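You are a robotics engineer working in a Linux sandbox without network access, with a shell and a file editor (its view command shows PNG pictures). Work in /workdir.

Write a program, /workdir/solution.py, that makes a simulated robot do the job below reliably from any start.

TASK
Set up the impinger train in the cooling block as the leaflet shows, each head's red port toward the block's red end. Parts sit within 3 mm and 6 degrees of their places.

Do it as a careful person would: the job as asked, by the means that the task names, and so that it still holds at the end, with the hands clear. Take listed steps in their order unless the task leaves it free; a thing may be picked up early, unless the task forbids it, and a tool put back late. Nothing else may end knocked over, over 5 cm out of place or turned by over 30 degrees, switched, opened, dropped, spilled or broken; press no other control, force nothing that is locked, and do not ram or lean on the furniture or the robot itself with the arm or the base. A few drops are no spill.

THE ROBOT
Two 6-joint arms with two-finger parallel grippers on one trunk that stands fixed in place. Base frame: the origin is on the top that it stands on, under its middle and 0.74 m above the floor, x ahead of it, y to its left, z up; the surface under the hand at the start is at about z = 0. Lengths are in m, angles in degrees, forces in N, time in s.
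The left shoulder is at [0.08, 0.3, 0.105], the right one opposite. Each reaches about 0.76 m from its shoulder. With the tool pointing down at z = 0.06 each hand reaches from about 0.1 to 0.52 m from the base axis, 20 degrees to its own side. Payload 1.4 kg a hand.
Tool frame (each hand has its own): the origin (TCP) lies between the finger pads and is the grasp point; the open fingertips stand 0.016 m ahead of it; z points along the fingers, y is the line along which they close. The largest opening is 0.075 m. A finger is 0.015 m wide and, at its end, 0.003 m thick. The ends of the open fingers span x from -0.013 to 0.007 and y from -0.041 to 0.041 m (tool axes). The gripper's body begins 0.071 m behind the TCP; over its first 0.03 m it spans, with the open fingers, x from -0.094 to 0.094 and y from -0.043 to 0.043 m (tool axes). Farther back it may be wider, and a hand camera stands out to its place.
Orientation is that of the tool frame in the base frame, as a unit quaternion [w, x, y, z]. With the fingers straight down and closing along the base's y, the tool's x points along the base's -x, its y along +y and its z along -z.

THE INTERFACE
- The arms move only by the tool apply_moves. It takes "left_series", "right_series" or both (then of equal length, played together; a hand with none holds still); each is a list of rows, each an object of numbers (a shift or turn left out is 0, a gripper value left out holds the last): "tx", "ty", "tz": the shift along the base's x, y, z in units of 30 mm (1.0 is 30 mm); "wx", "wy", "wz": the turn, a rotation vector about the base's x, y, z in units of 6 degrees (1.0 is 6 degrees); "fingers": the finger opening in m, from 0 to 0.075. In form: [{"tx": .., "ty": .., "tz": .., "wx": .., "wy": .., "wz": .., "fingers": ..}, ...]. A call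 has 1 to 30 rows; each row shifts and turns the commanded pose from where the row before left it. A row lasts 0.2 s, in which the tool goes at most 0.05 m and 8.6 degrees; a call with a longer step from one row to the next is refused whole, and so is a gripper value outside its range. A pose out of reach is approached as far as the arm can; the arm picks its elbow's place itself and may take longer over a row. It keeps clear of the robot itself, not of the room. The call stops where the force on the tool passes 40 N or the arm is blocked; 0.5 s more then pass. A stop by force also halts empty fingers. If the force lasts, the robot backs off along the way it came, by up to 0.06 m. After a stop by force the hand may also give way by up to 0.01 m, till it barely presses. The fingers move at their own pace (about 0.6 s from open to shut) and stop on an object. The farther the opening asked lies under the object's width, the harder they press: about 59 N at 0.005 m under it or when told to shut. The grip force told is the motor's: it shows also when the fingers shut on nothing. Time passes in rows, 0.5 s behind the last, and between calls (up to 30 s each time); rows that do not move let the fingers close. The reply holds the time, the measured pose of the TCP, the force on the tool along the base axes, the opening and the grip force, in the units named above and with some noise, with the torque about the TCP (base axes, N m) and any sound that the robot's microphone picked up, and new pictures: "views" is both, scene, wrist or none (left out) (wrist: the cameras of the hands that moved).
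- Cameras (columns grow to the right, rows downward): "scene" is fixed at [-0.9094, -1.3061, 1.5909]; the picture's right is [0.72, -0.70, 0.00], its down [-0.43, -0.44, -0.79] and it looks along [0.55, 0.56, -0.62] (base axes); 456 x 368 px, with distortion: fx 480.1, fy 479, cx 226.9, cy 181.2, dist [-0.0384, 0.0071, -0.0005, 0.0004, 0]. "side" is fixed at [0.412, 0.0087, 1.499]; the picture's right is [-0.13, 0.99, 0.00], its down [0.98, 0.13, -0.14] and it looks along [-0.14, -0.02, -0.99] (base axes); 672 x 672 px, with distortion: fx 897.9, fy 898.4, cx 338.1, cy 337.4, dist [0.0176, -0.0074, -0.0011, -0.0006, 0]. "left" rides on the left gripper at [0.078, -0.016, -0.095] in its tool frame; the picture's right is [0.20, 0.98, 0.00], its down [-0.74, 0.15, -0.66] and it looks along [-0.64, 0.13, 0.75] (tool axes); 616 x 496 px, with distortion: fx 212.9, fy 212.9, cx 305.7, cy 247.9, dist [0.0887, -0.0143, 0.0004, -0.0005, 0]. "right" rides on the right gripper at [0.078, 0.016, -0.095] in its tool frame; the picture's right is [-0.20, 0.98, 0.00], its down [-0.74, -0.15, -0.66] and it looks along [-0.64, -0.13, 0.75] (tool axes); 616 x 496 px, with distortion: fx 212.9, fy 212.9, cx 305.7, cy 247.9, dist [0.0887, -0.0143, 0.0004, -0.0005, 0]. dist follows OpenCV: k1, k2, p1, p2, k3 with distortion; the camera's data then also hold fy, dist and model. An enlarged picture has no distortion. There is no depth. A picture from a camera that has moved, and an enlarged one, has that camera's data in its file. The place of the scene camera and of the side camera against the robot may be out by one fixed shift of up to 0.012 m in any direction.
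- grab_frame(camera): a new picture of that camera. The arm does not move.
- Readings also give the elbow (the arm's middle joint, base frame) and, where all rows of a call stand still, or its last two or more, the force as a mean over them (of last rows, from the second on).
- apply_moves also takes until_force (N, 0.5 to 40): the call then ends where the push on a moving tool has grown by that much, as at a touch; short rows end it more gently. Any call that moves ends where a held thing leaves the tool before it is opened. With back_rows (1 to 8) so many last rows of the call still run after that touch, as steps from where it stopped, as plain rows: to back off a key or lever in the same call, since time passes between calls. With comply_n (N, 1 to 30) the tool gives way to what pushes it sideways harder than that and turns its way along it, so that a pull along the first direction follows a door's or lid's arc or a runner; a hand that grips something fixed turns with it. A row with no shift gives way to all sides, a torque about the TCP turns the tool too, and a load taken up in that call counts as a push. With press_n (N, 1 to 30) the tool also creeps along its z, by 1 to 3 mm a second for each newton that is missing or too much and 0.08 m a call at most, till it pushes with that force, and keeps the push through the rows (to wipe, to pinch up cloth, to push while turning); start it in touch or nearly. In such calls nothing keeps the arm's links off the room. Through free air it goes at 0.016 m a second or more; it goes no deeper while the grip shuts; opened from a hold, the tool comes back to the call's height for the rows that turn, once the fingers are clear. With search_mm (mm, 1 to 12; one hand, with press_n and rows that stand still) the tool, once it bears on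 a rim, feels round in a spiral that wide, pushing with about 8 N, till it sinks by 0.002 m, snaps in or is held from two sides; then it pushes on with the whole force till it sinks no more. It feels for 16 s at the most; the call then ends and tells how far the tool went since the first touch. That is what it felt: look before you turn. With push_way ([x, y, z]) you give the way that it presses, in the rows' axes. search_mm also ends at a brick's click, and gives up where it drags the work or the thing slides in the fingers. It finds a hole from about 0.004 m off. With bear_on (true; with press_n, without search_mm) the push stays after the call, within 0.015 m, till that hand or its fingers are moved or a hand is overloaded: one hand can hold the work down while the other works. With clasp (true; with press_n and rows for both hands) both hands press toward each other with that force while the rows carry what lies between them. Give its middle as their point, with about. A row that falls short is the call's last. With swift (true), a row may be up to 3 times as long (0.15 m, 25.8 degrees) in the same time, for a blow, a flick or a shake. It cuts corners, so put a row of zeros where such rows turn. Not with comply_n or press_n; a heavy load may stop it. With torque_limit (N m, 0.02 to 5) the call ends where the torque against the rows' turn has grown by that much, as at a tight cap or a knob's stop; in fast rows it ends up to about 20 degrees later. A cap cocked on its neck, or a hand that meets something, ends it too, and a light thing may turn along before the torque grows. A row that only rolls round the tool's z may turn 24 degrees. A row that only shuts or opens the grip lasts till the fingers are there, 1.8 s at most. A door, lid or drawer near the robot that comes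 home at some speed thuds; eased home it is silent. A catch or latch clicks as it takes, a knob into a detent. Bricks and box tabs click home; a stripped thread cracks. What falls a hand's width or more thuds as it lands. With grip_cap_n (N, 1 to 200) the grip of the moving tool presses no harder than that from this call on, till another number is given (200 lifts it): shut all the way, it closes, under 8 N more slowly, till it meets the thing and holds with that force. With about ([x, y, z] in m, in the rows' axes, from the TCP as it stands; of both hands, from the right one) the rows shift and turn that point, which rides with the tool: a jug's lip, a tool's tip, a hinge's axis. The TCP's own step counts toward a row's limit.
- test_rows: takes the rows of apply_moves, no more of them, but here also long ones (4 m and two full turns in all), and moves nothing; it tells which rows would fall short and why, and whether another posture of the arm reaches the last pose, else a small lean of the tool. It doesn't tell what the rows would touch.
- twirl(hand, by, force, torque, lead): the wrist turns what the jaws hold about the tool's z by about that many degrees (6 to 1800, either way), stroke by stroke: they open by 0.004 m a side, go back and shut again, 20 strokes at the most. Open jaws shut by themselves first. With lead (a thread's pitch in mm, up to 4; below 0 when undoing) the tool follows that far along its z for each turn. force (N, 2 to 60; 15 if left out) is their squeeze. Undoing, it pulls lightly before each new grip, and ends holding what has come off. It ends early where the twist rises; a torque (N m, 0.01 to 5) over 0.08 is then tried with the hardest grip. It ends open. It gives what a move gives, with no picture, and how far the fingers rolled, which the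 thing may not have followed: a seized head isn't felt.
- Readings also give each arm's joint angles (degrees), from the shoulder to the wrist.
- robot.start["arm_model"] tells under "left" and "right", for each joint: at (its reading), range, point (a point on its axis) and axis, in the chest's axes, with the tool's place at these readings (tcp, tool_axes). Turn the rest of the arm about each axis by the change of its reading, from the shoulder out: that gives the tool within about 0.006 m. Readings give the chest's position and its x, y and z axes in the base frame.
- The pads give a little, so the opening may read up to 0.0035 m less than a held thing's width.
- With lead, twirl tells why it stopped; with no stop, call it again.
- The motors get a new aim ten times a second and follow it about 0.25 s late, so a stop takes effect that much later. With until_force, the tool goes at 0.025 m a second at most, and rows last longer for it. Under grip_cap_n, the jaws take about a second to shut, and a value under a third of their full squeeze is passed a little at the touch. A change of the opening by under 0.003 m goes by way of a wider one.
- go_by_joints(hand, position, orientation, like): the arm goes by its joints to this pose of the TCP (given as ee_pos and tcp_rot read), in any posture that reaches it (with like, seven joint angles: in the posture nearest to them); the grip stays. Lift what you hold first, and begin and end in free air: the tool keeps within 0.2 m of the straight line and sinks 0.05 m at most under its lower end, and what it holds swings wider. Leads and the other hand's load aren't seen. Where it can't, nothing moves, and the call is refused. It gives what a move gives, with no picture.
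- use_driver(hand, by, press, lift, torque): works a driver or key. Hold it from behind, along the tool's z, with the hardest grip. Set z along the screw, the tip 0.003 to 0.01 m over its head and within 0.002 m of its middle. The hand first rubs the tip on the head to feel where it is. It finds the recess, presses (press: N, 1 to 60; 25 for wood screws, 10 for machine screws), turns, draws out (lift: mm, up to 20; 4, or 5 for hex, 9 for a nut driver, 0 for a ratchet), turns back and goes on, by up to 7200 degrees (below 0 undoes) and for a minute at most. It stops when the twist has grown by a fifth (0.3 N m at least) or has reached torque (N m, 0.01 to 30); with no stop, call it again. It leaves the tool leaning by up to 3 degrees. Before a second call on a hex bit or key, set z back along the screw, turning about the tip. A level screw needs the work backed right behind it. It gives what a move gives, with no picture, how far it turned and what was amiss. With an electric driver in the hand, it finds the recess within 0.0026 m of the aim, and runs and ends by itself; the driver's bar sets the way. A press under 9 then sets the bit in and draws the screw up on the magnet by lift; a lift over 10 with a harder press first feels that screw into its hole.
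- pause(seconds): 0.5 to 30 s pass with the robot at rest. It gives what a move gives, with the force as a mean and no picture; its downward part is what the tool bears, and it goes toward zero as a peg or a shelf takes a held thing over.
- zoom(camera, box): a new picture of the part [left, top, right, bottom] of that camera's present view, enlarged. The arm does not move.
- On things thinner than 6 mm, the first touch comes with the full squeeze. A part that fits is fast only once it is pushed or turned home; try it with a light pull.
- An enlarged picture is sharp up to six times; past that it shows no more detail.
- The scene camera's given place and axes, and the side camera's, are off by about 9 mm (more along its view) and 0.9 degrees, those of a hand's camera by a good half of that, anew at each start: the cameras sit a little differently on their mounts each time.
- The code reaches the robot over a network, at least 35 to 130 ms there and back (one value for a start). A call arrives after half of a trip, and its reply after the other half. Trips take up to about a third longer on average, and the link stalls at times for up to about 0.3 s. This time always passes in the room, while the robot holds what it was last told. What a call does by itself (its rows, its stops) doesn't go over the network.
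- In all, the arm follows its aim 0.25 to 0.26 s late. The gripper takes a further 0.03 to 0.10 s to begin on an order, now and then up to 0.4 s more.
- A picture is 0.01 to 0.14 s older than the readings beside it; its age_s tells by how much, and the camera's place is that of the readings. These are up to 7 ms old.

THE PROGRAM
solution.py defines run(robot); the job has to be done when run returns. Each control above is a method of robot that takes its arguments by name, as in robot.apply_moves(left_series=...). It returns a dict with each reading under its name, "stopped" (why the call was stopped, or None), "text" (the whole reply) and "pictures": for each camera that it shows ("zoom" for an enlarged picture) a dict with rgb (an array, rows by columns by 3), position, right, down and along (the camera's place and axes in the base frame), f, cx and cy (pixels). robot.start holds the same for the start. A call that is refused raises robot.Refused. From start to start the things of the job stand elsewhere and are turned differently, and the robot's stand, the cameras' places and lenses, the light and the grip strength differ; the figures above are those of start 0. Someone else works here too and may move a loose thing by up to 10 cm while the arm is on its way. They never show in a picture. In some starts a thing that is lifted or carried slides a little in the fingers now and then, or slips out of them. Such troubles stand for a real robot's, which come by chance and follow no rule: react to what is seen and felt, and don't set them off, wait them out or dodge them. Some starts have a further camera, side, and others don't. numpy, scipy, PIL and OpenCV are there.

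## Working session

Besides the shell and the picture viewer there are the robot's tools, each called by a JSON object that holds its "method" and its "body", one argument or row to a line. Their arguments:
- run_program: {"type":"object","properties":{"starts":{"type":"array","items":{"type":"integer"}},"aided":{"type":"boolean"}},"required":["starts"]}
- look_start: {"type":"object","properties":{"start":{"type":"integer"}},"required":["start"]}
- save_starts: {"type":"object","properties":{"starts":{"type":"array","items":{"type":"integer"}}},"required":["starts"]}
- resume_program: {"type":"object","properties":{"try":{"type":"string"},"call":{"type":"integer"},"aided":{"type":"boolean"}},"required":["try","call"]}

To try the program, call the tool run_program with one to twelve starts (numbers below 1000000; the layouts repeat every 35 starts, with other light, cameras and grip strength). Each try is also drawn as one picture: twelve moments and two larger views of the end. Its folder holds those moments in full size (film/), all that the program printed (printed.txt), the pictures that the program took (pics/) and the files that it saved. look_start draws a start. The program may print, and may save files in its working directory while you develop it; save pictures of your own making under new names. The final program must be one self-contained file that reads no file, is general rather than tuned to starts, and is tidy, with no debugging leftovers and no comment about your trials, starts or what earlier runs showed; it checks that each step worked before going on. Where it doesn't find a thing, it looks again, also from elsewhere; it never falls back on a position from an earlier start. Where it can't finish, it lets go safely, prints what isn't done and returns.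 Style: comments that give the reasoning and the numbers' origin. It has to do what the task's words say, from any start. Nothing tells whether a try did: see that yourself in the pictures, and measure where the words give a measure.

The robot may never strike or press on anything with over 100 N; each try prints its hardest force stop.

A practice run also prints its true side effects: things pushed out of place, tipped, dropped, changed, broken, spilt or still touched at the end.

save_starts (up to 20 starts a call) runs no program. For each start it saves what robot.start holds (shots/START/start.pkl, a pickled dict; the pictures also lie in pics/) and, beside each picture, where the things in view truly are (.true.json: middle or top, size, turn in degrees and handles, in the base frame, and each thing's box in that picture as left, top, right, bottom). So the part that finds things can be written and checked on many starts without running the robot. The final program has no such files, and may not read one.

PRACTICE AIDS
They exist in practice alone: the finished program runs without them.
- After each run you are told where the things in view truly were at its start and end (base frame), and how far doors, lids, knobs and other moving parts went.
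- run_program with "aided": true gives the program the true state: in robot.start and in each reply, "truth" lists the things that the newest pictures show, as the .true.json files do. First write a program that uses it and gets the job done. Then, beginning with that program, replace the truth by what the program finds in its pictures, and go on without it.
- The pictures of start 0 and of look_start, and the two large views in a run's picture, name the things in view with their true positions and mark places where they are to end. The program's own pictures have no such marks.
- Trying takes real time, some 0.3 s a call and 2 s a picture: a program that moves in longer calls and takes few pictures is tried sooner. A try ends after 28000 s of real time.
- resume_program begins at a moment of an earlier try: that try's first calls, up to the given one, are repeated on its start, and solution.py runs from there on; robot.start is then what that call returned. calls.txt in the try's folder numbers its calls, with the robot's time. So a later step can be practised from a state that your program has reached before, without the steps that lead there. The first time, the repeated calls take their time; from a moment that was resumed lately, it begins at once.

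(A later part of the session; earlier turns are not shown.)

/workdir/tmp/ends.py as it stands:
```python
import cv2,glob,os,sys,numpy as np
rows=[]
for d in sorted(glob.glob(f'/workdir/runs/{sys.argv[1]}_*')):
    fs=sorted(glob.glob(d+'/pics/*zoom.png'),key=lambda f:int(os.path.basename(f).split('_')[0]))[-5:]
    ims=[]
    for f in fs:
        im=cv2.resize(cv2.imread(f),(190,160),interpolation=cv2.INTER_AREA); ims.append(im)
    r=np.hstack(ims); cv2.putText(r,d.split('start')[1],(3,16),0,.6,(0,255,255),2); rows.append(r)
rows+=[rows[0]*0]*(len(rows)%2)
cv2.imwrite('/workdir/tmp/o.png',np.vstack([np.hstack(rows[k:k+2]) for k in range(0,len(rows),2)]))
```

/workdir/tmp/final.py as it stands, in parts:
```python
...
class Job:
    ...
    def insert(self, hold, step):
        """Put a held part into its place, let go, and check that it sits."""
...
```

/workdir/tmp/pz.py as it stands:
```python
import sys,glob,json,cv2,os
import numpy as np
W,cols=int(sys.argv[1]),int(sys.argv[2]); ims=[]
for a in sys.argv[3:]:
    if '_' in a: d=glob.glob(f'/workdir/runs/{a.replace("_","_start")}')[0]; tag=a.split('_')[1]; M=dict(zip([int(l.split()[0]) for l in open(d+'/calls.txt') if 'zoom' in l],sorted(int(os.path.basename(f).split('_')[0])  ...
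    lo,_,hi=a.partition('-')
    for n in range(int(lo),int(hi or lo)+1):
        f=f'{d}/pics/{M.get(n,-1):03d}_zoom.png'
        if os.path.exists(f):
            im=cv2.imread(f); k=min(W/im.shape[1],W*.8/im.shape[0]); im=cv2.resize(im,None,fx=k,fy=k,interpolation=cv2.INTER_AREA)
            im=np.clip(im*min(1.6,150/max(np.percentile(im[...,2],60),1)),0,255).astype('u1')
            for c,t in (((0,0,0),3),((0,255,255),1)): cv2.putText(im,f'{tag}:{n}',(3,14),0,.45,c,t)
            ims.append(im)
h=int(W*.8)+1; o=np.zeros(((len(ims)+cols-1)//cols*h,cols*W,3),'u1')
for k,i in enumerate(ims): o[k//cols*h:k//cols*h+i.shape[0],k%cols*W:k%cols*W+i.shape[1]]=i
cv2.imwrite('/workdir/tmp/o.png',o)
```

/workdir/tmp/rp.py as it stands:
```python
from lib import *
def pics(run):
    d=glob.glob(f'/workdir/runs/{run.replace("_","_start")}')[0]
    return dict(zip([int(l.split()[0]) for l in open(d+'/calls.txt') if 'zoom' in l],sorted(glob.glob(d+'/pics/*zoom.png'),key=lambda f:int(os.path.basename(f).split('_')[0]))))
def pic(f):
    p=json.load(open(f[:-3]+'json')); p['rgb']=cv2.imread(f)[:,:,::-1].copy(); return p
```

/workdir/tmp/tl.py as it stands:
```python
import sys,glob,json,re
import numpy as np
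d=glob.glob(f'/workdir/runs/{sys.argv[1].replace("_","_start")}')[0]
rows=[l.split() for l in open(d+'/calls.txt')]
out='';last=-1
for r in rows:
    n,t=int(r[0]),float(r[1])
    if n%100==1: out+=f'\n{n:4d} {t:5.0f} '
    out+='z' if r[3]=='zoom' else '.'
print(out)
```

{"method": "run_program", "body": {
  "starts": [140,143,144,154,160,161,162,165,166,167,169,170]
}}

```text
start 140: the program ran to its end; ended at 1335 s after 897 calls; force stops 0; side effects: none; picture: runs/032_start140/film.png
truly, at the start (base frame, m): impinger bottle middle [0.506, 0.276, 0.053], turned -14.0 degrees; impinger bottle middle [0.16, 0.198, 0.053], turned -142.0 degrees; impinger bottle middle [0.269, 0.201, 0.053], turned 123.0 degrees; impinger bottle middle [0.116, 0.079, 0.053], turned 127.0 degrees; impinger head middle [0.169, -0.102, 0.018], turned -139.0 degrees; impinger head middle [0.589, -0.339, 0.018], turned 66.0 degrees; impinger head middle [0.347, -0.185, 0.031], turned 50.0 degrees; impinger head middle [0.487, -0.013, 0.018], turned 7.0 degrees; bridge tube middle [0.428, 0.129, 0.024], turned -139.0 degrees; bridge tube middle [0.337, 0.161, 0.024], turned 145.0 degrees; bridge tube middle [0.31, -0.03, 0.024], turned 99.0 degrees; inlet nozzle middle [0.12, -0.19, 0.021], turned 171.0 degrees; outlet nipple middle [0.479, 0.106, 0.021], turned -79.0 degrees; head stand middle [0.411, -0.326, 0.048], turned 13.0 degrees; display board middle [0.367, 0.575, 0.007], turned -90.0 degrees; battery cell middle [0.283, 0.585, 0.016], turned 90.0 degrees
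truly, at the end (base frame, m): impinger bottle middle [0.375, 0.095, 0.059], turned -113.0 degrees; impinger bottle middle [0.375, 0.025, 0.059], turned 171.0 degrees; impinger bottle middle [0.375, -0.045, 0.059], turned 45.0 degrees; impinger bottle middle [0.375, -0.115, 0.059], turned 77.0 degrees; impinger head middle [0.375, 0.025, 0.079], turned -90.0 degrees; impinger head middle [0.376, -0.115, 0.079], turned -90.0 degrees; impinger head middle [0.376, -0.045, 0.079], turned -90.0 degrees; impinger head middle [0.375, 0.095, 0.079], turned -89.0 degrees; bridge tube middle [0.375, -0.01, 0.144], turned 91.0 degrees; bridge tube middle [0.376, -0.08, 0.144], turned 90.0 degrees; bridge tube middle [0.375, 0.061, 0.144], turned 90.0 degrees; inlet nozzle middle [0.375, 0.106, 0.141], turned -17.0 degrees; outlet nipple middle [0.376, -0.126, 0.141], turned -78.0 degrees; battery cell middle [0.247, 0.585, 0.016], turned -90.0 degrees; battery cell middle [0.283, 0.585, 0.016], turned 90.0 degrees; cell block middle [0.265, 0.585, 0.011], turned -90.0 degrees
Trying again: the left arm was stopped: stopped in row 19 (left hand): the held thing left the tool; the commanded pose is now the measured one.
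Trying again: the nozzle lies otherwise than it seemed.
Trying again: the left arm was stopped: stopped in row 11 (left hand): the held thing left the tool; the commanded pose is now the measured one.
The impinger train is set up.

start 143: the program ran to its end; ended at 1129 s after 749 calls; force stops 0; side effects: none; picture: runs/032_start143/film.png
truly, at the start (base frame, m): impinger bottle middle [0.469, -0.025, 0.053], turned -94.0 degrees; impinger bottle middle [0.139, 0.09, 0.053], turned 19.0 degrees; impinger bottle middle [0.355, 0.283, 0.053], turned 9.0 degrees; impinger bottle middle [0.239, 0.182, 0.053], turned 97.0 degrees; impinger head middle [0.596, -0.379, 0.018], turned -16.0 degrees; impinger head middle [0.313, -0.411, 0.018], turned 121.0 degrees; impinger head middle [0.421, -0.226, 0.018], turned 96.0 degrees; impinger head middle [0.416, -0.41, 0.018], turned 118.0 degrees; bridge tube middle [0.305, 0.139, 0.024], turned -23.0 degrees; bridge tube middle [0.285, 0.255, 0.024], turned 97.0 degrees; bridge tube middle [0.454, 0.084, 0.024], turned 138.0 degrees; inlet nozzle middle [0.174, -0.302, 0.021], turned -81.0 degrees; outlet nipple middle [0.405, 0.188, 0.021], turned -62.0 degrees; head stand middle [0.457, -0.344, 0.048], turned -8.0 degrees; display board middle [0.367, 0.525, 0.007], turned -90.0 degrees; battery cell middle [0.283, 0.535, 0.016], turned 90.0 degrees
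truly, at the end (base frame, m): impinger bottle middle [0.375, -0.025, 0.059], turned -163.0 degrees; impinger bottle middle [0.375, 0.045, 0.059], turned 57.0 degrees; impinger bottle middle [0.375, -0.095, 0.059], turned 28.0 degrees; impinger bottle middle [0.375, -0.165, 0.059], turned 88.0 degrees; impinger head middle [0.376, -0.095, 0.079], turned -90.0 degrees; impinger head middle [0.375, -0.025, 0.079], turned -90.0 degrees; impinger head middle [0.375, 0.045, 0.079], turned -91.0 degrees; impinger head middle [0.375, -0.165, 0.079], turned -90.0 degrees; bridge tube middle [0.375, 0.009, 0.144], turned -90.0 degrees; bridge tube middle [0.375, -0.06, 0.144], turned 91.0 degrees; bridge tube middle [0.375, -0.13, 0.144], turned 89.0 degrees; inlet nozzle middle [0.376, 0.056, 0.141], turned -71.0 degrees; outlet nipple middle [0.375, -0.175, 0.141], turned -27.0 degrees; battery cell middle [0.247, 0.535, 0.016], turned -90.0 degrees; battery cell middle [0.283, 0.535, 0.016], turned 90.0 degrees; cell block middle [0.265, 0.535, 0.011], turned -90.0 degrees
The impinger train is set up.

start 144: the program ran to its end; ended at 1277 s after 836 calls; force stops 0; side effects: none; picture: runs/032_start144/film.png
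truly, at the start (base frame, m): impinger bottle middle [0.456, 0.433, 0.053], turned -168.0 degrees; impinger bottle middle [0.361, 0.455, 0.053], turned -15.0 degrees; impinger bottle middle [0.118, 0.499, 0.053], turned -93.0 degrees; impinger bottle middle [0.307, 0.159, 0.053], turned 36.0 degrees; impinger head middle [0.501, -0.077, 0.018], turned -160.0 degrees; impinger head middle [0.388, -0.003, 0.018], turned -52.0 degrees; impinger head middle [0.292, -0.028, 0.018], turned -142.0 degrees; impinger head middle [0.173, 0.112, 0.018], turned 23.0 degrees; bridge tube middle [0.332, 0.412, 0.024], turned -2.0 degrees; bridge tube middle [0.228, 0.417, 0.024], turned -170.0 degrees; bridge tube middle [0.283, 0.053, 0.024], turned -94.0 degrees; inlet nozzle middle [0.132, 0.279, 0.021], turned 95.0 degrees; outlet nipple middle [0.321, 0.035, 0.021], turned -7.0 degrees; battery cell middle [0.247, 0.785, 0.016], turned -90.0 degrees; cell block middle [0.265, 0.785, 0.011], turned -90.0 degrees; battery cell middle [0.283, 0.785, 0.016], turned 90.0 degrees
truly, at the end (base frame, m): impinger bottle middle [0.375, 0.225, 0.059], turned 139.0 degrees; impinger bottle middle [0.375, 0.295, 0.059], turned -76.0 degrees; impinger bottle middle [0.375, 0.155, 0.059], turned 144.0 degrees; impinger bottle middle [0.375, 0.085, 0.059], turned -35.0 degrees; impinger head middle [0.375, 0.086, 0.079], turned -90.0 degrees; impinger head middle [0.375, 0.295, 0.079], turned -89.0 degrees; impinger head middle [0.376, 0.155, 0.079], turned -89.0 degrees; impinger head middle [0.374, 0.225, 0.079], turned -90.0 degrees; bridge tube middle [0.375, 0.19, 0.144], turned -89.0 degrees; bridge tube middle [0.375, 0.261, 0.144], turned 89.0 degrees; bridge tube middle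 [0.376, 0.12, 0.144], turned -90.0 degrees; inlet nozzle middle [0.375, 0.306, 0.141], turned 7.0 degrees; outlet nipple middle [0.375, 0.075, 0.141], turned 160.0 degrees; battery cell middle [0.247, 0.785, 0.016], turned -90.0 degrees; battery cell middle [0.283, 0.785, 0.016], turned 90.0 degrees; cell block middle [0.265, 0.785, 0.011], turned -90.0 degrees
Trying again: the bridge lies otherwise than it seemed.
Trying again: the bridge lies otherwise than it seemed.
Trying again: something holds the left hand back.
Trying again: the nipple was not where it had been.
The impinger train is set up.

start 154: the program ran to its end; ended at 1235 s after 770 calls; force stops 0; side effects: none; picture: runs/032_start154/film.png
truly, at the start (base frame, m): impinger bottle middle [0.223, 0.173, 0.053], turned -22.0 degrees; impinger bottle middle [0.455, 0.213, 0.053], turned -56.0 degrees; impinger bottle middle [0.389, 0.216, 0.053], turned -112.0 degrees; impinger bottle middle [0.17, 0.053, 0.053], turned -67.0 degrees; impinger head middle [0.518, -0.38, 0.018], turned 167.0 degrees; impinger head middle [0.315, -0.48, 0.018], turned 96.0 degrees; impinger head middle [0.175, -0.406, 0.018], turned 171.0 degrees; impinger head middle [0.446, -0.058, 0.018], turned 168.0 degrees; bridge tube middle [0.395, 0.076, 0.007], turned -128.0 degrees; bridge tube middle [0.397, -0.236, 0.031], turned 125.0 degrees; bridge tube middle [0.128, -0.132, 0.024], turned -166.0 degrees; inlet nozzle middle [0.335, -0.035, 0.021], turned -155.0 degrees; outlet nipple middle [0.336, 0.138, 0.021], turned 118.0 degrees; head stand middle [0.335, -0.38, 0.048], turned 0.0 degrees; display board middle [0.367, 0.475, 0.007], turned -90.0 degrees; battery cell middle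 [0.283, 0.485, 0.016], turned 90.0 degrees
truly, at the end (base frame, m): impinger bottle middle [0.375, -0.005, 0.059], turned 26.0 degrees; impinger bottle middle [0.375, -0.075, 0.059], turned -52.0 degrees; impinger bottle middle [0.375, -0.145, 0.059], turned -75.0 degrees; impinger bottle middle [0.375, -0.215, 0.059], turned -129.0 degrees; impinger head middle [0.375, -0.144, 0.079], turned -90.0 degrees; impinger head middle [0.375, -0.075, 0.079], turned -90.0 degrees; impinger head middle [0.376, -0.215, 0.079], turned -89.0 degrees; impinger head middle [0.375, -0.005, 0.079], turned -90.0 degrees; bridge tube middle [0.376, -0.179, 0.144], turned 90.0 degrees; bridge tube middle [0.375, -0.11, 0.144], turned -89.0 degrees; bridge tube middle [0.375, -0.04, 0.144], turned -90.0 degrees; inlet nozzle middle [0.375, 0.006, 0.141], turned -78.0 degrees; outlet nipple middle [0.376, -0.226, 0.141], turned 100.0 degrees; battery cell middle [0.247, 0.485, 0.016], turned -90.0 degrees; battery cell middle [0.283, 0.485, 0.016], turned 90.0 degrees; cell block middle [0.265, 0.485, 0.011], turned -90.0 degrees
Trying again: the bridge lies otherwise than it seemed.
The impinger train is set up.

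start 160: the program ran to its end; ended at 1396 s after 924 calls; force stops 0; side effects: none; picture: runs/032_start160/film.png
truly, at the start (base frame, m): impinger bottle middle [0.384, 0.184, 0.053], turned 131.0 degrees; impinger bottle middle [0.237, -0.274, 0.053], turned 13.0 degrees; impinger bottle middle [0.16, 0.049, 0.053], turned -58.0 degrees; impinger bottle middle [0.413, 0.298, 0.053], turned -156.0 degrees; impinger head middle [0.314, -0.061, 0.012], turned 34.0 degrees; impinger head middle [0.38, -0.441, 0.018], turned 151.0 degrees; impinger head middle [0.396, -0.304, 0.018], turned -99.0 degrees; impinger head middle [0.461, 0.005, 0.018], turned -154.0 degrees; bridge tube middle [0.083, -0.171, 0.024], turned -22.0 degrees; bridge tube middle [0.175, 0.127, 0.024], turned 102.0 degrees; bridge tube middle [0.336, 0.051, 0.024], turned -79.0 degrees; inlet nozzle middle [0.442, -0.185, 0.021], turned -115.0 degrees; outlet nipple middle [0.325, -0.033, 0.008], turned 123.0 degrees; head stand middle [0.354, -0.359, 0.048], turned -1.0 degrees; display board middle [0.367, 0.525, 0.007], turned -90.0 degrees; battery cell middle [0.283, 0.535, 0.016], turned 90.0 degrees
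truly, at the end (base frame, m): impinger bottle middle [0.375, 0.045, 0.059], turned 100.0 degrees; impinger bottle middle [0.375, -0.025, 0.059], turned 64.0 degrees; impinger bottle middle [0.375, -0.095, 0.059], turned -81.0 degrees; impinger bottle middle [0.375, -0.165, 0.059], turned -154.0 degrees; impinger head middle [0.374, -0.025, 0.079], turned -90.0 degrees; impinger head middle [0.375, -0.095, 0.079], turned -90.0 degrees; impinger head middle [0.375, -0.165, 0.079], turned -91.0 degrees; impinger head middle [0.375, 0.046, 0.079], turned -90.0 degrees; bridge tube middle [0.375, -0.059, 0.144], turned 91.0 degrees; bridge tube middle [0.375, 0.011, 0.144], turned 89.0 degrees; bridge tube middle [0.375, -0.129, 0.144], turned 89.0 degrees; inlet nozzle middle [0.375, 0.056, 0.141], turned -86.0 degrees; outlet nipple middle [0.375, -0.175, 0.141], turned 43.0 degrees; battery cell middle [0.247, 0.535, 0.016], turned -90.0 degrees; battery cell middle [0.283, 0.535, 0.016], turned 90.0 degrees; cell block middle [0.265, 0.535, 0.011], turned -90.0 degrees
Trying again: the bridge lies otherwise than it seemed.
Trying again: the bridge lies otherwise than it seemed.
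Trying again: the bridge could not be measured against its place.
Trying again: the bridge could not be measured against its place.
The impinger train is set up.

start 161: the program ran to its end; ended at 1168 s after 797 calls; force stops 0; side effects: none; picture: runs/032_start161/film.png
truly, at the start (base frame, m): impinger bottle middle [0.441, 0.392, 0.053], turned 14.0 degrees; impinger bottle middle [0.232, 0.228, 0.053], turned 45.0 degrees; impinger bottle middle [0.063, 0.088, 0.053], turned -166.0 degrees; impinger bottle middle [0.453, 0.18, 0.053], turned -48.0 degrees; impinger head middle [0.189, -0.098, 0.018], turned -168.0 degrees; impinger head middle [0.359, -0.181, 0.018], turned 82.0 degrees; impinger head middle [0.503, -0.262, 0.018], turned 95.0 degrees; impinger head middle [0.188, -0.342, 0.018], turned -1.0 degrees; bridge tube middle [0.263, 0.311, 0.024], turned 166.0 degrees; bridge tube middle [0.462, 0.088, 0.024], turned 156.0 degrees; bridge tube middle [0.327, 0.244, 0.024], turned -104.0 degrees; inlet nozzle middle [0.289, -0.197, 0.021], turned 148.0 degrees; outlet nipple middle [0.215, -0.017, 0.008], turned 86.0 degrees; head stand middle [0.346, -0.305, 0.048], turned -4.0 degrees; display board middle [0.367, 0.575, 0.007], turned -90.0 degrees; battery cell middle [0.283, 0.585, 0.016], turned 90.0 degrees
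truly, at the end (base frame, m): impinger bottle middle [0.375, 0.095, 0.059], turned -63.0 degrees; impinger bottle middle [0.375, 0.025, 0.059], turned 6.0 degrees; impinger bottle middle [0.375, -0.045, 0.059], turned 167.0 degrees; impinger bottle middle [0.375, -0.115, 0.059], turned -150.0 degrees; impinger head middle [0.374, 0.095, 0.079], turned -89.0 degrees; impinger head middle [0.375, -0.115, 0.079], turned -89.0 degrees; impinger head middle [0.375, 0.025, 0.079], turned -89.0 degrees; impinger head middle [0.375, -0.045, 0.079], turned -90.0 degrees; bridge tube middle [0.375, -0.08, 0.144], turned 90.0 degrees; bridge tube middle [0.375, -0.01, 0.144], turned 89.0 degrees; bridge tube middle [0.375, 0.061, 0.144], turned 91.0 degrees; inlet nozzle middle [0.374, 0.106, 0.141], turned 126.0 degrees; outlet nipple middle [0.376, -0.125, 0.141], turned -26.0 degrees; battery cell middle [0.247, 0.585, 0.016], turned -90.0 degrees; battery cell middle [0.283, 0.585, 0.016], turned 90.0 degrees; cell block middle [0.265, 0.585, 0.011], turned -90.0 degrees
The impinger train is set up.

start 162: the program ran to its end; ended at 1090 s after 733 calls; force stops 0; side effects: none; picture: runs/032_start162/film.png
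truly, at the start (base frame, m): impinger bottle middle [0.402, 0.019, 0.053], turned 98.0 degrees; impinger bottle middle [0.473, -0.019, 0.053], turned 171.0 degrees; impinger bottle middle [0.483, 0.113, 0.053], turned 66.0 degrees; impinger bottle middle [0.437, -0.221, 0.053], turned -34.0 degrees; impinger head middle [0.367, -0.543, 0.018], turned -157.0 degrees; impinger head middle [0.48, -0.329, 0.018], turned 180.0 degrees; impinger head middle [0.462, -0.402, 0.018], turned -169.0 degrees; impinger head middle [0.179, -0.4, 0.018], turned 141.0 degrees; bridge tube middle [0.399, -0.039, 0.031], turned -134.0 degrees; bridge tube middle [0.118, -0.067, 0.024], turned 86.0 degrees; bridge tube middle [0.146, 0.085, 0.024], turned -143.0 degrees; inlet nozzle middle [0.492, -0.188, 0.021], turned 51.0 degrees; outlet nipple middle [0.199, -0.107, 0.021], turned -137.0 degrees; display board middle [0.367, 0.425, 0.007], turned -90.0 degrees; head stand middle [0.334, -0.455, 0.048], turned -2.0 degrees; battery cell middle [0.283, 0.435, 0.016], turned 90.0 degrees
truly, at the end (base frame, m): impinger bottle middle [0.375, -0.055, 0.059], turned 52.0 degrees; impinger bottle middle [0.375, -0.125, 0.059], turned 167.0 degrees; impinger bottle middle [0.375, -0.195, 0.059], turned 20.0 degrees; impinger bottle middle [0.375, -0.265, 0.059], turned -60.0 degrees; impinger head middle [0.376, -0.265, 0.079], turned -90.0 degrees; impinger head middle [0.376, -0.125, 0.079], turned -91.0 degrees; impinger head middle [0.375, -0.195, 0.079], turned -90.0 degrees; impinger head middle [0.374, -0.055, 0.079], turned -90.0 degrees; bridge tube middle [0.375, -0.16, 0.144], turned 89.0 degrees; bridge tube middle [0.375, -0.089, 0.144], turned 92.0 degrees; bridge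 tube middle [0.376, -0.23, 0.144], turned 91.0 degrees; inlet nozzle middle [0.375, -0.044, 0.141], turned 62.0 degrees; outlet nipple middle [0.376, -0.275, 0.141], turned -66.0 degrees; battery cell middle [0.247, 0.435, 0.016], turned -90.0 degrees; head stand middle [0.334, -0.455, 0.048], turned -2.0 degrees; battery cell middle [0.283, 0.435, 0.016], turned 90.0 degrees
Trying again: the bridge lies otherwise than it seemed.
The impinger train is set up.

start 165: the program ran to its end; ended at 1377 s after 944 calls; force stops 0; side effects: none; picture: runs/032_start165/film.png
truly, at the start (base frame, m): impinger bottle middle [0.322, 0.265, 0.053], turned -100.0 degrees; impinger bottle middle [0.322, 0.331, 0.053], turned -90.0 degrees; impinger bottle middle [0.228, 0.259, 0.053], turned 126.0 degrees; impinger bottle middle [0.468, -0.021, 0.053], turned -166.0 degrees; impinger head middle [0.473, -0.111, 0.011], turned -105.0 degrees; impinger head middle [0.487, -0.13, 0.012], turned 138.0 degrees; impinger head middle [0.447, -0.384, 0.018], turned -5.0 degrees; impinger head middle [0.066, -0.101, 0.018], turned -108.0 degrees; bridge tube middle [0.113, -0.057, 0.024], turned -173.0 degrees; bridge tube middle [0.44, 0.091, 0.024], turned -52.0 degrees; bridge tube middle [0.169, -0.122, 0.024], turned -159.0 degrees; inlet nozzle middle [0.171, 0.056, 0.021], turned -103.0 degrees; outlet nipple middle [0.113, 0.131, 0.021], turned -74.0 degrees; head stand middle [0.376, -0.301, 0.048], turned -3.0 degrees; display board middle [0.367, 0.575, 0.007], turned -90.0 degrees; battery cell middle [0.283, 0.585, 0.016], turned 90.0 degrees
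truly, at the end (base frame, m): impinger bottle middle [0.375, 0.095, 0.059], turned -159.0 degrees; impinger bottle middle [0.375, 0.025, 0.059], turned -154.0 degrees; impinger bottle middle [0.375, -0.045, 0.059], turned 40.0 degrees; impinger bottle middle [0.375, -0.115, 0.059], turned -123.0 degrees; impinger head middle [0.375, 0.096, 0.079], turned -91.0 degrees; impinger head middle [0.376, -0.046, 0.079], turned -90.0 degrees; impinger head middle [0.375, 0.025, 0.079], turned -90.0 degrees; impinger head middle [0.376, -0.115, 0.079], turned -89.0 degrees; bridge tube middle [0.375, -0.01, 0.144], turned 90.0 degrees; bridge tube middle [0.376, 0.06, 0.144], turned -90.0 degrees; bridge tube middle [0.376, -0.081, 0.144], turned -90.0 degrees; inlet nozzle middle [0.376, 0.106, 0.141], turned -146.0 degrees; outlet nipple middle [0.376, -0.126, 0.141], turned -30.0 degrees; battery cell middle [0.247, 0.585, 0.016], turned -90.0 degrees; battery cell middle [0.283, 0.585, 0.016], turned 90.0 degrees; cell block middle [0.265, 0.585, 0.011], turned -90.0 degrees
Trying again: the head was not where it had been.
Trying again: the head lies otherwise than it seemed.
Trying again: the head lies otherwise than it seemed.
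Trying again: the head was not where it had been.
The impinger train is set up.

start 166: the program ran to its end; ended at 1243 s after 766 calls; force stops 0; side effects: none; picture: runs/032_start166/film.png
truly, at the start (base frame, m): impinger bottle middle [0.136, -0.075, 0.053], turned -81.0 degrees; impinger bottle middle [0.421, -0.112, 0.053], turned -42.0 degrees; impinger bottle middle [0.135, -0.214, 0.053], turned 161.0 degrees; impinger bottle middle [0.349, 0.053, 0.053], turned -13.0 degrees; impinger head middle [0.433, -0.487, 0.018], turned 99.0 degrees; impinger head middle [0.184, -0.631, 0.018], turned -179.0 degrees; impinger head middle [0.424, -0.426, 0.018], turned 1.0 degrees; impinger head middle [0.27, -0.669, 0.018], turned 71.0 degrees; bridge tube middle [0.137, -0.34, 0.024], turned -97.0 degrees; bridge tube middle [0.121, -0.476, 0.024], turned 106.0 degrees; bridge tube middle [0.328, -0.114, 0.024], turned -113.0 degrees; inlet nozzle middle [0.416, -0.685, 0.021], turned -24.0 degrees; outlet nipple middle [0.457, -0.296, 0.021], turned 93.0 degrees; air pump middle [0.445, 0.325, 0.022], turned 0.0 degrees; display board middle [0.367, 0.275, 0.007], turned -90.0 degrees; battery cell middle [0.283, 0.285, 0.016], turned 90.0 degrees
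truly, at the end (base frame, m): impinger bottle middle [0.375, -0.205, 0.059], turned -157.0 degrees; impinger bottle middle [0.375, -0.275, 0.059], turned -24.0 degrees; impinger bottle middle [0.375, -0.345, 0.059], turned 100.0 degrees; impinger bottle middle [0.375, -0.415, 0.059], turned -105.0 degrees; impinger head middle [0.376, -0.275, 0.079], turned -90.0 degrees; impinger head middle [0.376, -0.345, 0.079], turned -90.0 degrees; impinger head middle [0.376, -0.415, 0.079], turned -91.0 degrees; impinger head middle [0.376, -0.204, 0.079], turned -90.0 degrees; bridge tube middle [0.376, -0.381, 0.144], turned -90.0 degrees; bridge tube middle [0.376, -0.239, 0.144], turned 90.0 degrees; bridge tube middle [0.376, -0.311, 0.144], turned -90.0 degrees; inlet nozzle middle [0.376, -0.194, 0.141], turned 48.0 degrees; outlet nipple middle [0.376, -0.426, 0.141], turned 116.0 degrees; head stand middle [0.335, -0.58, 0.048], turned 0.0 degrees; fittings block middle [0.25, -0.31, 0.01], turned -90.0 degrees; battery cell middle [0.247, 0.285, 0.016], turned -90.0 degrees
The impinger train is set up.

start 167: the program ran to its end; ended at 1216 s after 817 calls; force stops 0; side effects: none; picture: runs/032_start167/film.png
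truly, at the start (base frame, m): impinger bottle middle [0.42, 0.357, 0.053], turned -173.0 degrees; impinger bottle middle [0.165, 0.114, 0.053], turned 175.0 degrees; impinger bottle middle [0.289, 0.377, 0.053], turned 29.0 degrees; impinger bottle middle [0.315, 0.062, 0.053], turned -132.0 degrees; impinger head middle [0.474, -0.1, 0.018], turned -62.0 degrees; impinger head middle [0.466, 0.049, 0.013], turned 144.0 degrees; impinger head middle [0.159, -0.079, 0.018], turned -100.0 degrees; impinger head middle [0.324, -0.104, 0.018], turned -47.0 degrees; bridge tube middle [0.3, -0.053, 0.024], turned -162.0 degrees; bridge tube middle [0.314, 0.256, 0.006], turned -152.0 degrees; bridge tube middle [0.482, 0.084, 0.006], turned 134.0 degrees; inlet nozzle middle [0.455, 0.125, 0.021], turned -39.0 degrees; outlet nipple middle [0.463, 0.314, 0.021], turned -177.0 degrees; head stand middle [0.335, -0.18, 0.048], turned 0.0 degrees; fittings block middle [0.25, 0.09, 0.01], turned -90.0 degrees; leaflet middle [0.624, 0.13, 0.133], turned -90.0 degrees
truly, at the end (base frame, m): impinger bottle middle [0.375, 0.195, 0.059], turned -171.0 degrees; impinger bottle middle [0.375, 0.125, 0.059], turned -121.0 degrees; impinger bottle middle [0.375, 0.055, 0.059], turned -77.0 degrees; impinger bottle middle [0.375, -0.015, 0.059], turned -47.0 degrees; impinger head middle [0.375, 0.055, 0.079], turned -90.0 degrees; impinger head middle [0.376, 0.195, 0.079], turned -90.0 degrees; impinger head middle [0.375, 0.124, 0.079], turned -90.0 degrees; impinger head middle [0.375, -0.015, 0.079], turned -90.0 degrees; bridge tube middle [0.375, 0.16, 0.144], turned 89.0 degrees; bridge tube middle [0.375, 0.021, 0.144], turned 90.0 degrees; bridge tube middle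 [0.375, 0.09, 0.144], turned 90.0 degrees; inlet nozzle middle [0.376, 0.206, 0.141], turned -26.0 degrees; outlet nipple middle [0.375, -0.025, 0.141], turned 175.0 degrees; battery cell middle [0.247, 0.685, 0.016], turned -90.0 degrees; battery cell middle [0.283, 0.685, 0.016], turned 90.0 degrees; cell block middle [0.265, 0.685, 0.011], turned -90.0 degrees
Trying again: the left arm does not get there.
Trying again: the left arm does not get there.
Trying again: the left arm was stopped: stopped in row 1 (left hand): the held thing left the tool; the commanded pose is now the measured one.
The impinger train is set up.

start 169: the program ran to its end; ended at 1148 s after 789 calls; force stops 0; side effects: none; picture: runs/032_start169/film.png
truly, at the start (base frame, m): impinger bottle middle [0.301, 0.378, 0.053], turned 17.0 degrees; impinger bottle middle [0.46, 0.196, 0.053], turned -70.0 degrees; impinger bottle middle [0.422, 0.339, 0.053], turned 134.0 degrees; impinger bottle middle [0.453, 0.048, 0.053], turned 15.0 degrees; impinger head middle [0.233, -0.272, 0.018], turned -71.0 degrees; impinger head middle [0.161, -0.215, 0.018], turned -147.0 degrees; impinger head middle [0.512, -0.166, 0.018], turned -30.0 degrees; impinger head middle [0.472, -0.041, 0.018], turned -43.0 degrees; bridge tube middle [0.273, -0.116, 0.024], turned 166.0 degrees; bridge tube middle [0.187, -0.028, 0.024], turned -83.0 degrees; bridge tube middle [0.315, -0.051, 0.024], turned -90.0 degrees; inlet nozzle middle [0.453, -0.286, 0.021], turned 61.0 degrees; outlet nipple middle [0.177, 0.135, 0.021], turned 107.0 degrees; head stand middle [0.32, -0.198, 0.048], turned 2.0 degrees; fittings block middle [0.25, 0.09, 0.01], turned -90.0 degrees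; leaflet middle [0.624, 0.13, 0.133], turned -90.0 degrees
truly, at the end (base frame, m): impinger bottle middle [0.375, 0.195, 0.059], turned -2.0 degrees; impinger bottle middle [0.375, 0.125, 0.059], turned -102.0 degrees; impinger bottle middle [0.375, 0.055, 0.059], turned 73.0 degrees; impinger bottle middle [0.375, -0.015, 0.059], turned 36.0 degrees; impinger head middle [0.375, -0.015, 0.079], turned -90.0 degrees; impinger head middle [0.375, 0.194, 0.079], turned -90.0 degrees; impinger head middle [0.375, 0.125, 0.079], turned -89.0 degrees; impinger head middle [0.376, 0.055, 0.079], turned -90.0 degrees; bridge tube middle [0.376, 0.091, 0.144], turned 90.0 degrees; bridge tube middle [0.375, 0.159, 0.144], turned -90.0 degrees; bridge tube middle [0.375, 0.019, 0.144], turned -91.0 degrees; inlet nozzle middle [0.375, 0.205, 0.141], turned 131.0 degrees; outlet nipple middle [0.375, -0.026, 0.141], turned 154.0 degrees; battery cell middle [0.247, 0.685, 0.016], turned -90.0 degrees; battery cell middle [0.283, 0.685, 0.016], turned 90.0 degrees; cell block middle [0.265, 0.685, 0.011], turned -90.0 degrees
The impinger train is set up.

start 170: the program ran to its end; ended at 1177 s after 746 calls; force stops 0; side effects: none; picture: runs/032_start170/film.png
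truly, at the start (base frame, m): impinger bottle middle [0.231, 0.16, 0.053], turned 135.0 degrees; impinger bottle middle [0.273, 0.091, 0.053], turned -136.0 degrees; impinger bottle middle [0.455, 0.163, 0.053], turned -126.0 degrees; impinger bottle middle [0.485, -0.044, 0.053], turned 49.0 degrees; impinger head middle [0.306, -0.223, 0.018], turned -2.0 degrees; impinger head middle [0.377, -0.418, 0.018], turned 101.0 degrees; impinger head middle [0.133, -0.554, 0.018], turned 41.0 degrees; impinger head middle [0.452, -0.268, 0.018], turned -13.0 degrees; bridge tube middle [0.429, 0.037, 0.024], turned 72.0 degrees; bridge tube middle [0.118, 0.002, 0.024], turned 88.0 degrees; bridge tube middle [0.44, -0.337, 0.024], turned 165.0 degrees; inlet nozzle middle [0.141, -0.245, 0.021], turned 111.0 degrees; outlet nipple middle [0.117, -0.085, 0.021], turned -30.0 degrees; display board middle [0.367, 0.375, 0.007], turned -90.0 degrees; air pump middle [0.445, 0.425, 0.022], turned 0.0 degrees; battery cell middle [0.283, 0.385, 0.016], turned 90.0 degrees
truly, at the end (base frame, m): impinger bottle middle [0.375, -0.175, 0.059], turned 90.0 degrees; impinger bottle middle [0.375, -0.105, 0.059], turned -138.0 degrees; impinger bottle middle [0.375, -0.245, 0.059], turned -100.0 degrees; impinger bottle middle [0.375, -0.315, 0.059], turned 16.0 degrees; impinger head middle [0.375, -0.175, 0.079], turned -91.0 degrees; impinger head middle [0.376, -0.105, 0.079], turned -90.0 degrees; impinger head middle [0.376, -0.245, 0.079], turned -90.0 degrees; impinger head middle [0.376, -0.315, 0.079], turned -90.0 degrees; bridge tube middle [0.376, -0.279, 0.144], turned 90.0 degrees; bridge tube middle [0.376, -0.21, 0.144], turned -89.0 degrees; bridge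 tube middle [0.376, -0.14, 0.144], turned -90.0 degrees; inlet nozzle middle [0.376, -0.095, 0.141], turned 155.0 degrees; outlet nipple middle [0.376, -0.325, 0.141], turned 4.0 degrees; head stand middle [0.243, -0.497, 0.048], turned 10.0 degrees; battery cell middle [0.247, 0.385, 0.016], turned -90.0 degrees; battery cell middle [0.283, 0.385, 0.016], turned 90.0 degrees
The impinger train is set up.
```

```bash
cd /workdir; python3 tmp/ends.py 032; for s in 167 160 140 144; do python3 tmp/tl.py 032_$s; done
```

```text
   1     2 ....zz.z.z.z.z.z.z.z.z.z.z.z.z.z.zzzzzzzzzzzzzzzzzz.z.z.z.z.z..z.z..z.z.z.z.z.z.zzz.zzzzzz.zzzzz.z.z
 101   156 z.....z.........z.......z.zzz.......z.z........z.zz........z.zzzz....zzz.....zzz.zz.....z...zzzz....
 201   292 zzz.....zzz.zz.....z..zzzz......zzz......zzz.zzz......z.zzzz.....zzz..zzz.....zz.zz......z.zzzz.....
 301   429 zzz......zzz...zzz..........zzz.zz.........z.z.....z.z......z.zz....zzz..zzz......zzz...z...........
 401   582 .z..zz...........zzz.zz........z.z.......z.zz......z.z....zzz......zzz..zz.............zz...zzz.....
 501   749 ...z..z........z.zz......z..zzz......zzz......zzz...z...........z..zzz...........z.zz.........z.zzzz
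 601   903 ....zzz......zzz.zz.......z...zzz......zzz.....zzz.zz........z...z....zz.z.zz.......z..zzzz...zzz...
 701  1056 ...zzz..zz.........z..zzzz.....zzz.....zzz.zz........z...zzzz.....zzz......zzz.z..zz..zzz.zzz.zzzzzz
 801  1189 z..zzzzz..zz.zzz.

   1     2 ....zz.z.z.z.z.z.z.z.z.z.z.z.z.z..zzzzzzzzzzzzzzzzz.z...z...z.z..z.z.z.z.z..z.zzzzz.z.z..z.z.z.z.z..
 101   202 .zzzz.z.zz.z.zz.zzz.zz.z..z...z.z.z.zz.z.z.z.zz.z.z..z.z...zz.z.zzzz...zzzzzzzzzzzzzzzzzzzzzzzzzzz.z
 201   349 z.z.zz.......z.zzz...zzz.......zzz......zz.zz.....z..zzzz.....zzz......zzz.zz.......z.zzzz.....zzz..
 301   489 ...zzz.zz.......z..zz.......zz.......zz......zz.zz.........z.z......z.zz.......z.zzzz.....zzz......z
 401   636 zz..zz..........z...zzz.......z.z.......z.zz......z.z......z.zz......z.zzz...zzz......zzz...zz......
 501   801 ....zz.zz.......z..z.......z.zz.......z.z.....zzz......zzz.zzz.........zzz.zz.........z.z.......z.zz
 601   952 .......z..zzzz......zzz......zzz..zz..........zz.z.......z.zzz....zzz......zzz..zz....zz.......z.z..
 701  1099 ......z..z.......z.zzz.......zz......zz..zz.zz......z..zzzz.zzzz.z.......z.zz......z..zzzz...zzz....
 801  1263 ..zzz...zz.....z..z.....z.zz......z..zzz........zzz.zzz.....zzz.zz......z.zzzz....zzz.zzz.....zzz.zz
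 901  1382 zzzzzzzzzzzzzzzzzzzzzz..

   1     2 ....zz.z.z.z.z.z.z.z.z.z.z.z.z.z.zzzzzzzzzzzzzzzzz.z.z.z.z.z.z.z.z.zzzzzzzz.z.z.zzzz.z.zzzzzzzz.z.z.
 101   148 ........z.z......z.zzz......z..z......z.zz......z.zzzz......zzz......zz..zz.......z.zz.....zz.......
 201   285 zz..zz......zz..zz.....zz..z........z.zzz......zzz......zz.zz......z.zzzz.....zzz.....zzz.zz........
 301   422 z..zzzz.......zzz......zzz......zzz...zz..........zz..z..........z....zz.........z.z......z.z......z
 401   600 .z......zzz..zzz.zzz......zzz..z..........z.zz.........z.z.....z.zz.......z.z.......zz.....zzz..zzz.
 501   749 ...........z.zz.......z...z.......z...zz........z.z..........z.zzz......z.z....zz......zzz.zzz......
 601   921 ....zzz.zz.......z..zzzz....zzz......zzz.zz.....z..zz.......zz......zz.zz........z.z.....z..zz......
 701  1061 .z.zzz......zzz......zz..z.......z..z.......z.zz.......z....zzz.zzz.zzz..z.zz.z..zzz.zz.........zz.z
 801  1230 .zzz.......z..zzzz.......zzz......zzz.zz.........z.zzz....zz.....zzzzzzzz.zzzzzzzzzzzzzzzzzzzzz..

   1     2 ....zz.z.z.z.z.z.z.z.z.z.z.z.z.z.zzzzzzzzzzzzzzzzz.z.z.z.z.zz.z.z.z.z.zzzz.z.z.zzzzz.z.z.zzzzz.z.z.z
 101   154 .zz.z.z.zz.z....zzzz.......z..z......z.zz.......z.zzzz......zzz.....zzz.zz.........z..zzzz....zzz...
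 201   308 ..zzz.zz......z..zzzz......zzz.....zzz.zz......z.zzzz.....zzz..zzz.....zz.zz......z.zzzz.....zzz....
 301   440 ..zzz..zzz............zzz.zzz.......z..z........z.z.........z..z......zz......zz.zzz..........zzz..z
 401   606 z.......z..z.....z.zz.......z..zz....z.....zzz..zzz............zzz.zz.....z..z........z..zz........z
 501   791 .z.....z.z......z.zzzz.......zzz......zzz...zzz..........zz..z...........z.zz........z....zzzz.....z
 601   938 zz......zzz..zz.zz.......z.zzzz....zzz.....zzz..zzzz.zzzz......z.zzzz......zzz.....zzz...zz......z..
 701  1093 zzzz.....zzz..zz........zzz......zzz......zz.z..z.zzz.z.zz......z.z.......z..zz.........z.zz...zz...
 801  1255 ...zzzzzzzzzzzzzzzzzzzzzzzzzzzzzz...
```

View /workdir/tmp/o.png

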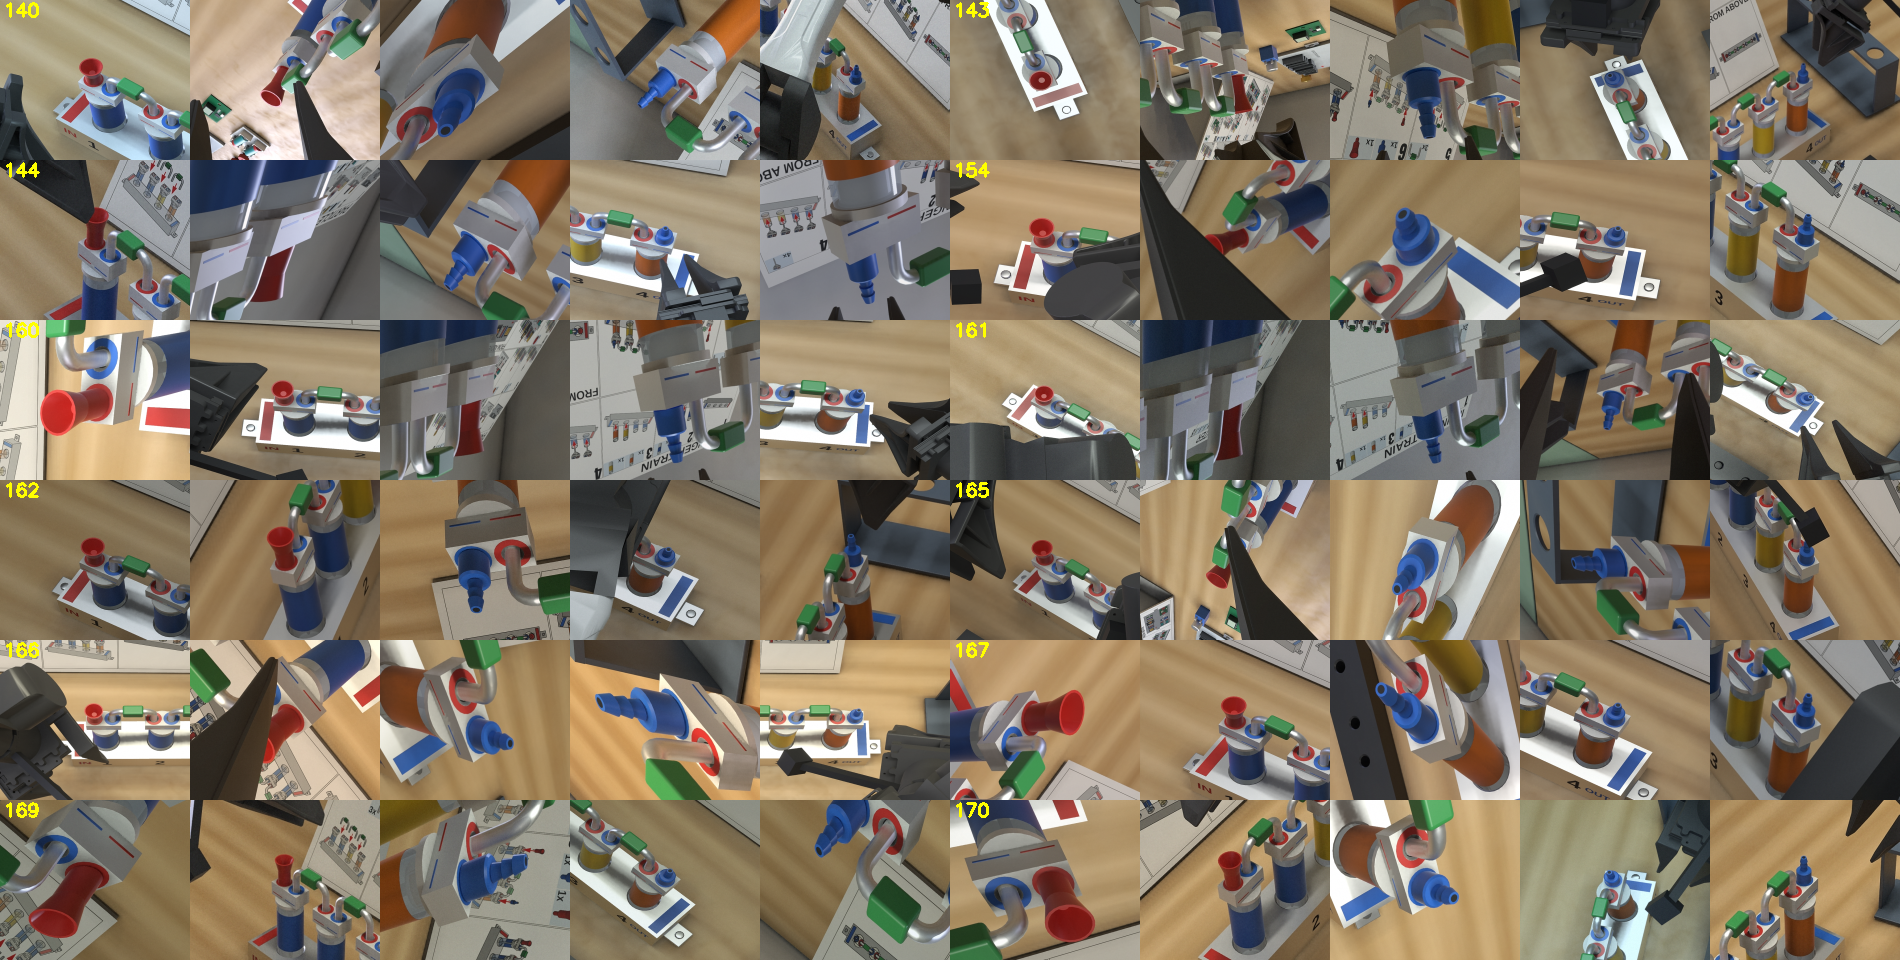

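```bash
cd /workdir; sed -n 100,132p runs/032_start167/calls.txt | tr '\n' ';'; python3 tmp/pz.py 380 4 032_167 100-160; python3 - <<'E'
import sys; sys.path.insert(0,'tmp')
from rp import *
P=pics('032_167')
for c in P:
    if 100<=c<=160: p=pic(P[c]); print(c,np.round(p['position'],3),np.round(p['along'],2))
E
ls runs/032_start167/film
```

```text
100 156.2 s zoom;101 156.3 s zoom;102 157.5 s apply_moves;103 158.9 s apply_moves;104 159.7 s apply_moves;105 160.7 s apply_moves;106 162.9 s apply_moves;107 163.0 s zoom;108 166.8 s apply_moves;109 167.6 s apply_moves;110 168.4 s apply_moves;111 169.2 s apply_moves;112 170.3 s apply_moves;113 171.1 s apply_moves;114 171.9 s apply_moves;115 172.7 s apply_moves;116 174.9 s apply_moves;117 175.0 s zoom;118 176.8 s apply_moves;119 177.6 s apply_moves;120 178.6 s apply_moves;121 179.6 s apply_moves;122 181.2 s apply_moves;123 184.5 s apply_moves;124 186.5 s apply_moves;125 186.5 s zoom;126 192.9 s apply_moves;127 193.0 s zoom;128 193.2 s zoom;129 193.3 s zoom;130 194.7 s apply_moves;131 195.5 s apply_moves;132 196.3 s apply_moves;100 [0.38 0.11 0.13] [ 0.82 -0.24 -0.52]
101 [-0.21 -0.2   1.28] [ 0.34  0.21 -0.92]
107 [0.41 0.14 0.12] [ 0.75 -0.19 -0.64]
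117 [0.08 0.04 0.16] [ 0.79 -0.14 -0.6 ]
125 [ 0.08 -0.07  0.24] [ 0.73 -0.31 -0.62]
127 [0.35 0.1  0.15] [ 0.72 -0.3  -0.63]
128 [0.35 0.1  0.15] [ 0.72 -0.3  -0.63]
129 [-0.21 -0.2   1.28] [ 0.34  0.21 -0.92]
137 [0.35 0.11 0.16] [ 0.71 -0.31 -0.63]
139 [0.19 0.48 0.17] [ 0.68  0.1  -0.73]
148 [0.19 0.5  0.19] [ 0.68  0.5  -0.54]
150 [0.32 0.31 0.2 ] [ 0.77  0.34 -0.55]
151 [-0.21 -0.2   1.28] [ 0.34  0.21 -0.92]
160 [0.32 0.32 0.22] [ 0.76  0.33 -0.56]
00_0s.png
01_43s.png
02_96s.png
03_140s.png
04_196s.png
05_283s.png
06_436s.png
07_597s.png
08_742s.png
09_878s.png
10_1079s.png
11_1216s.png
```

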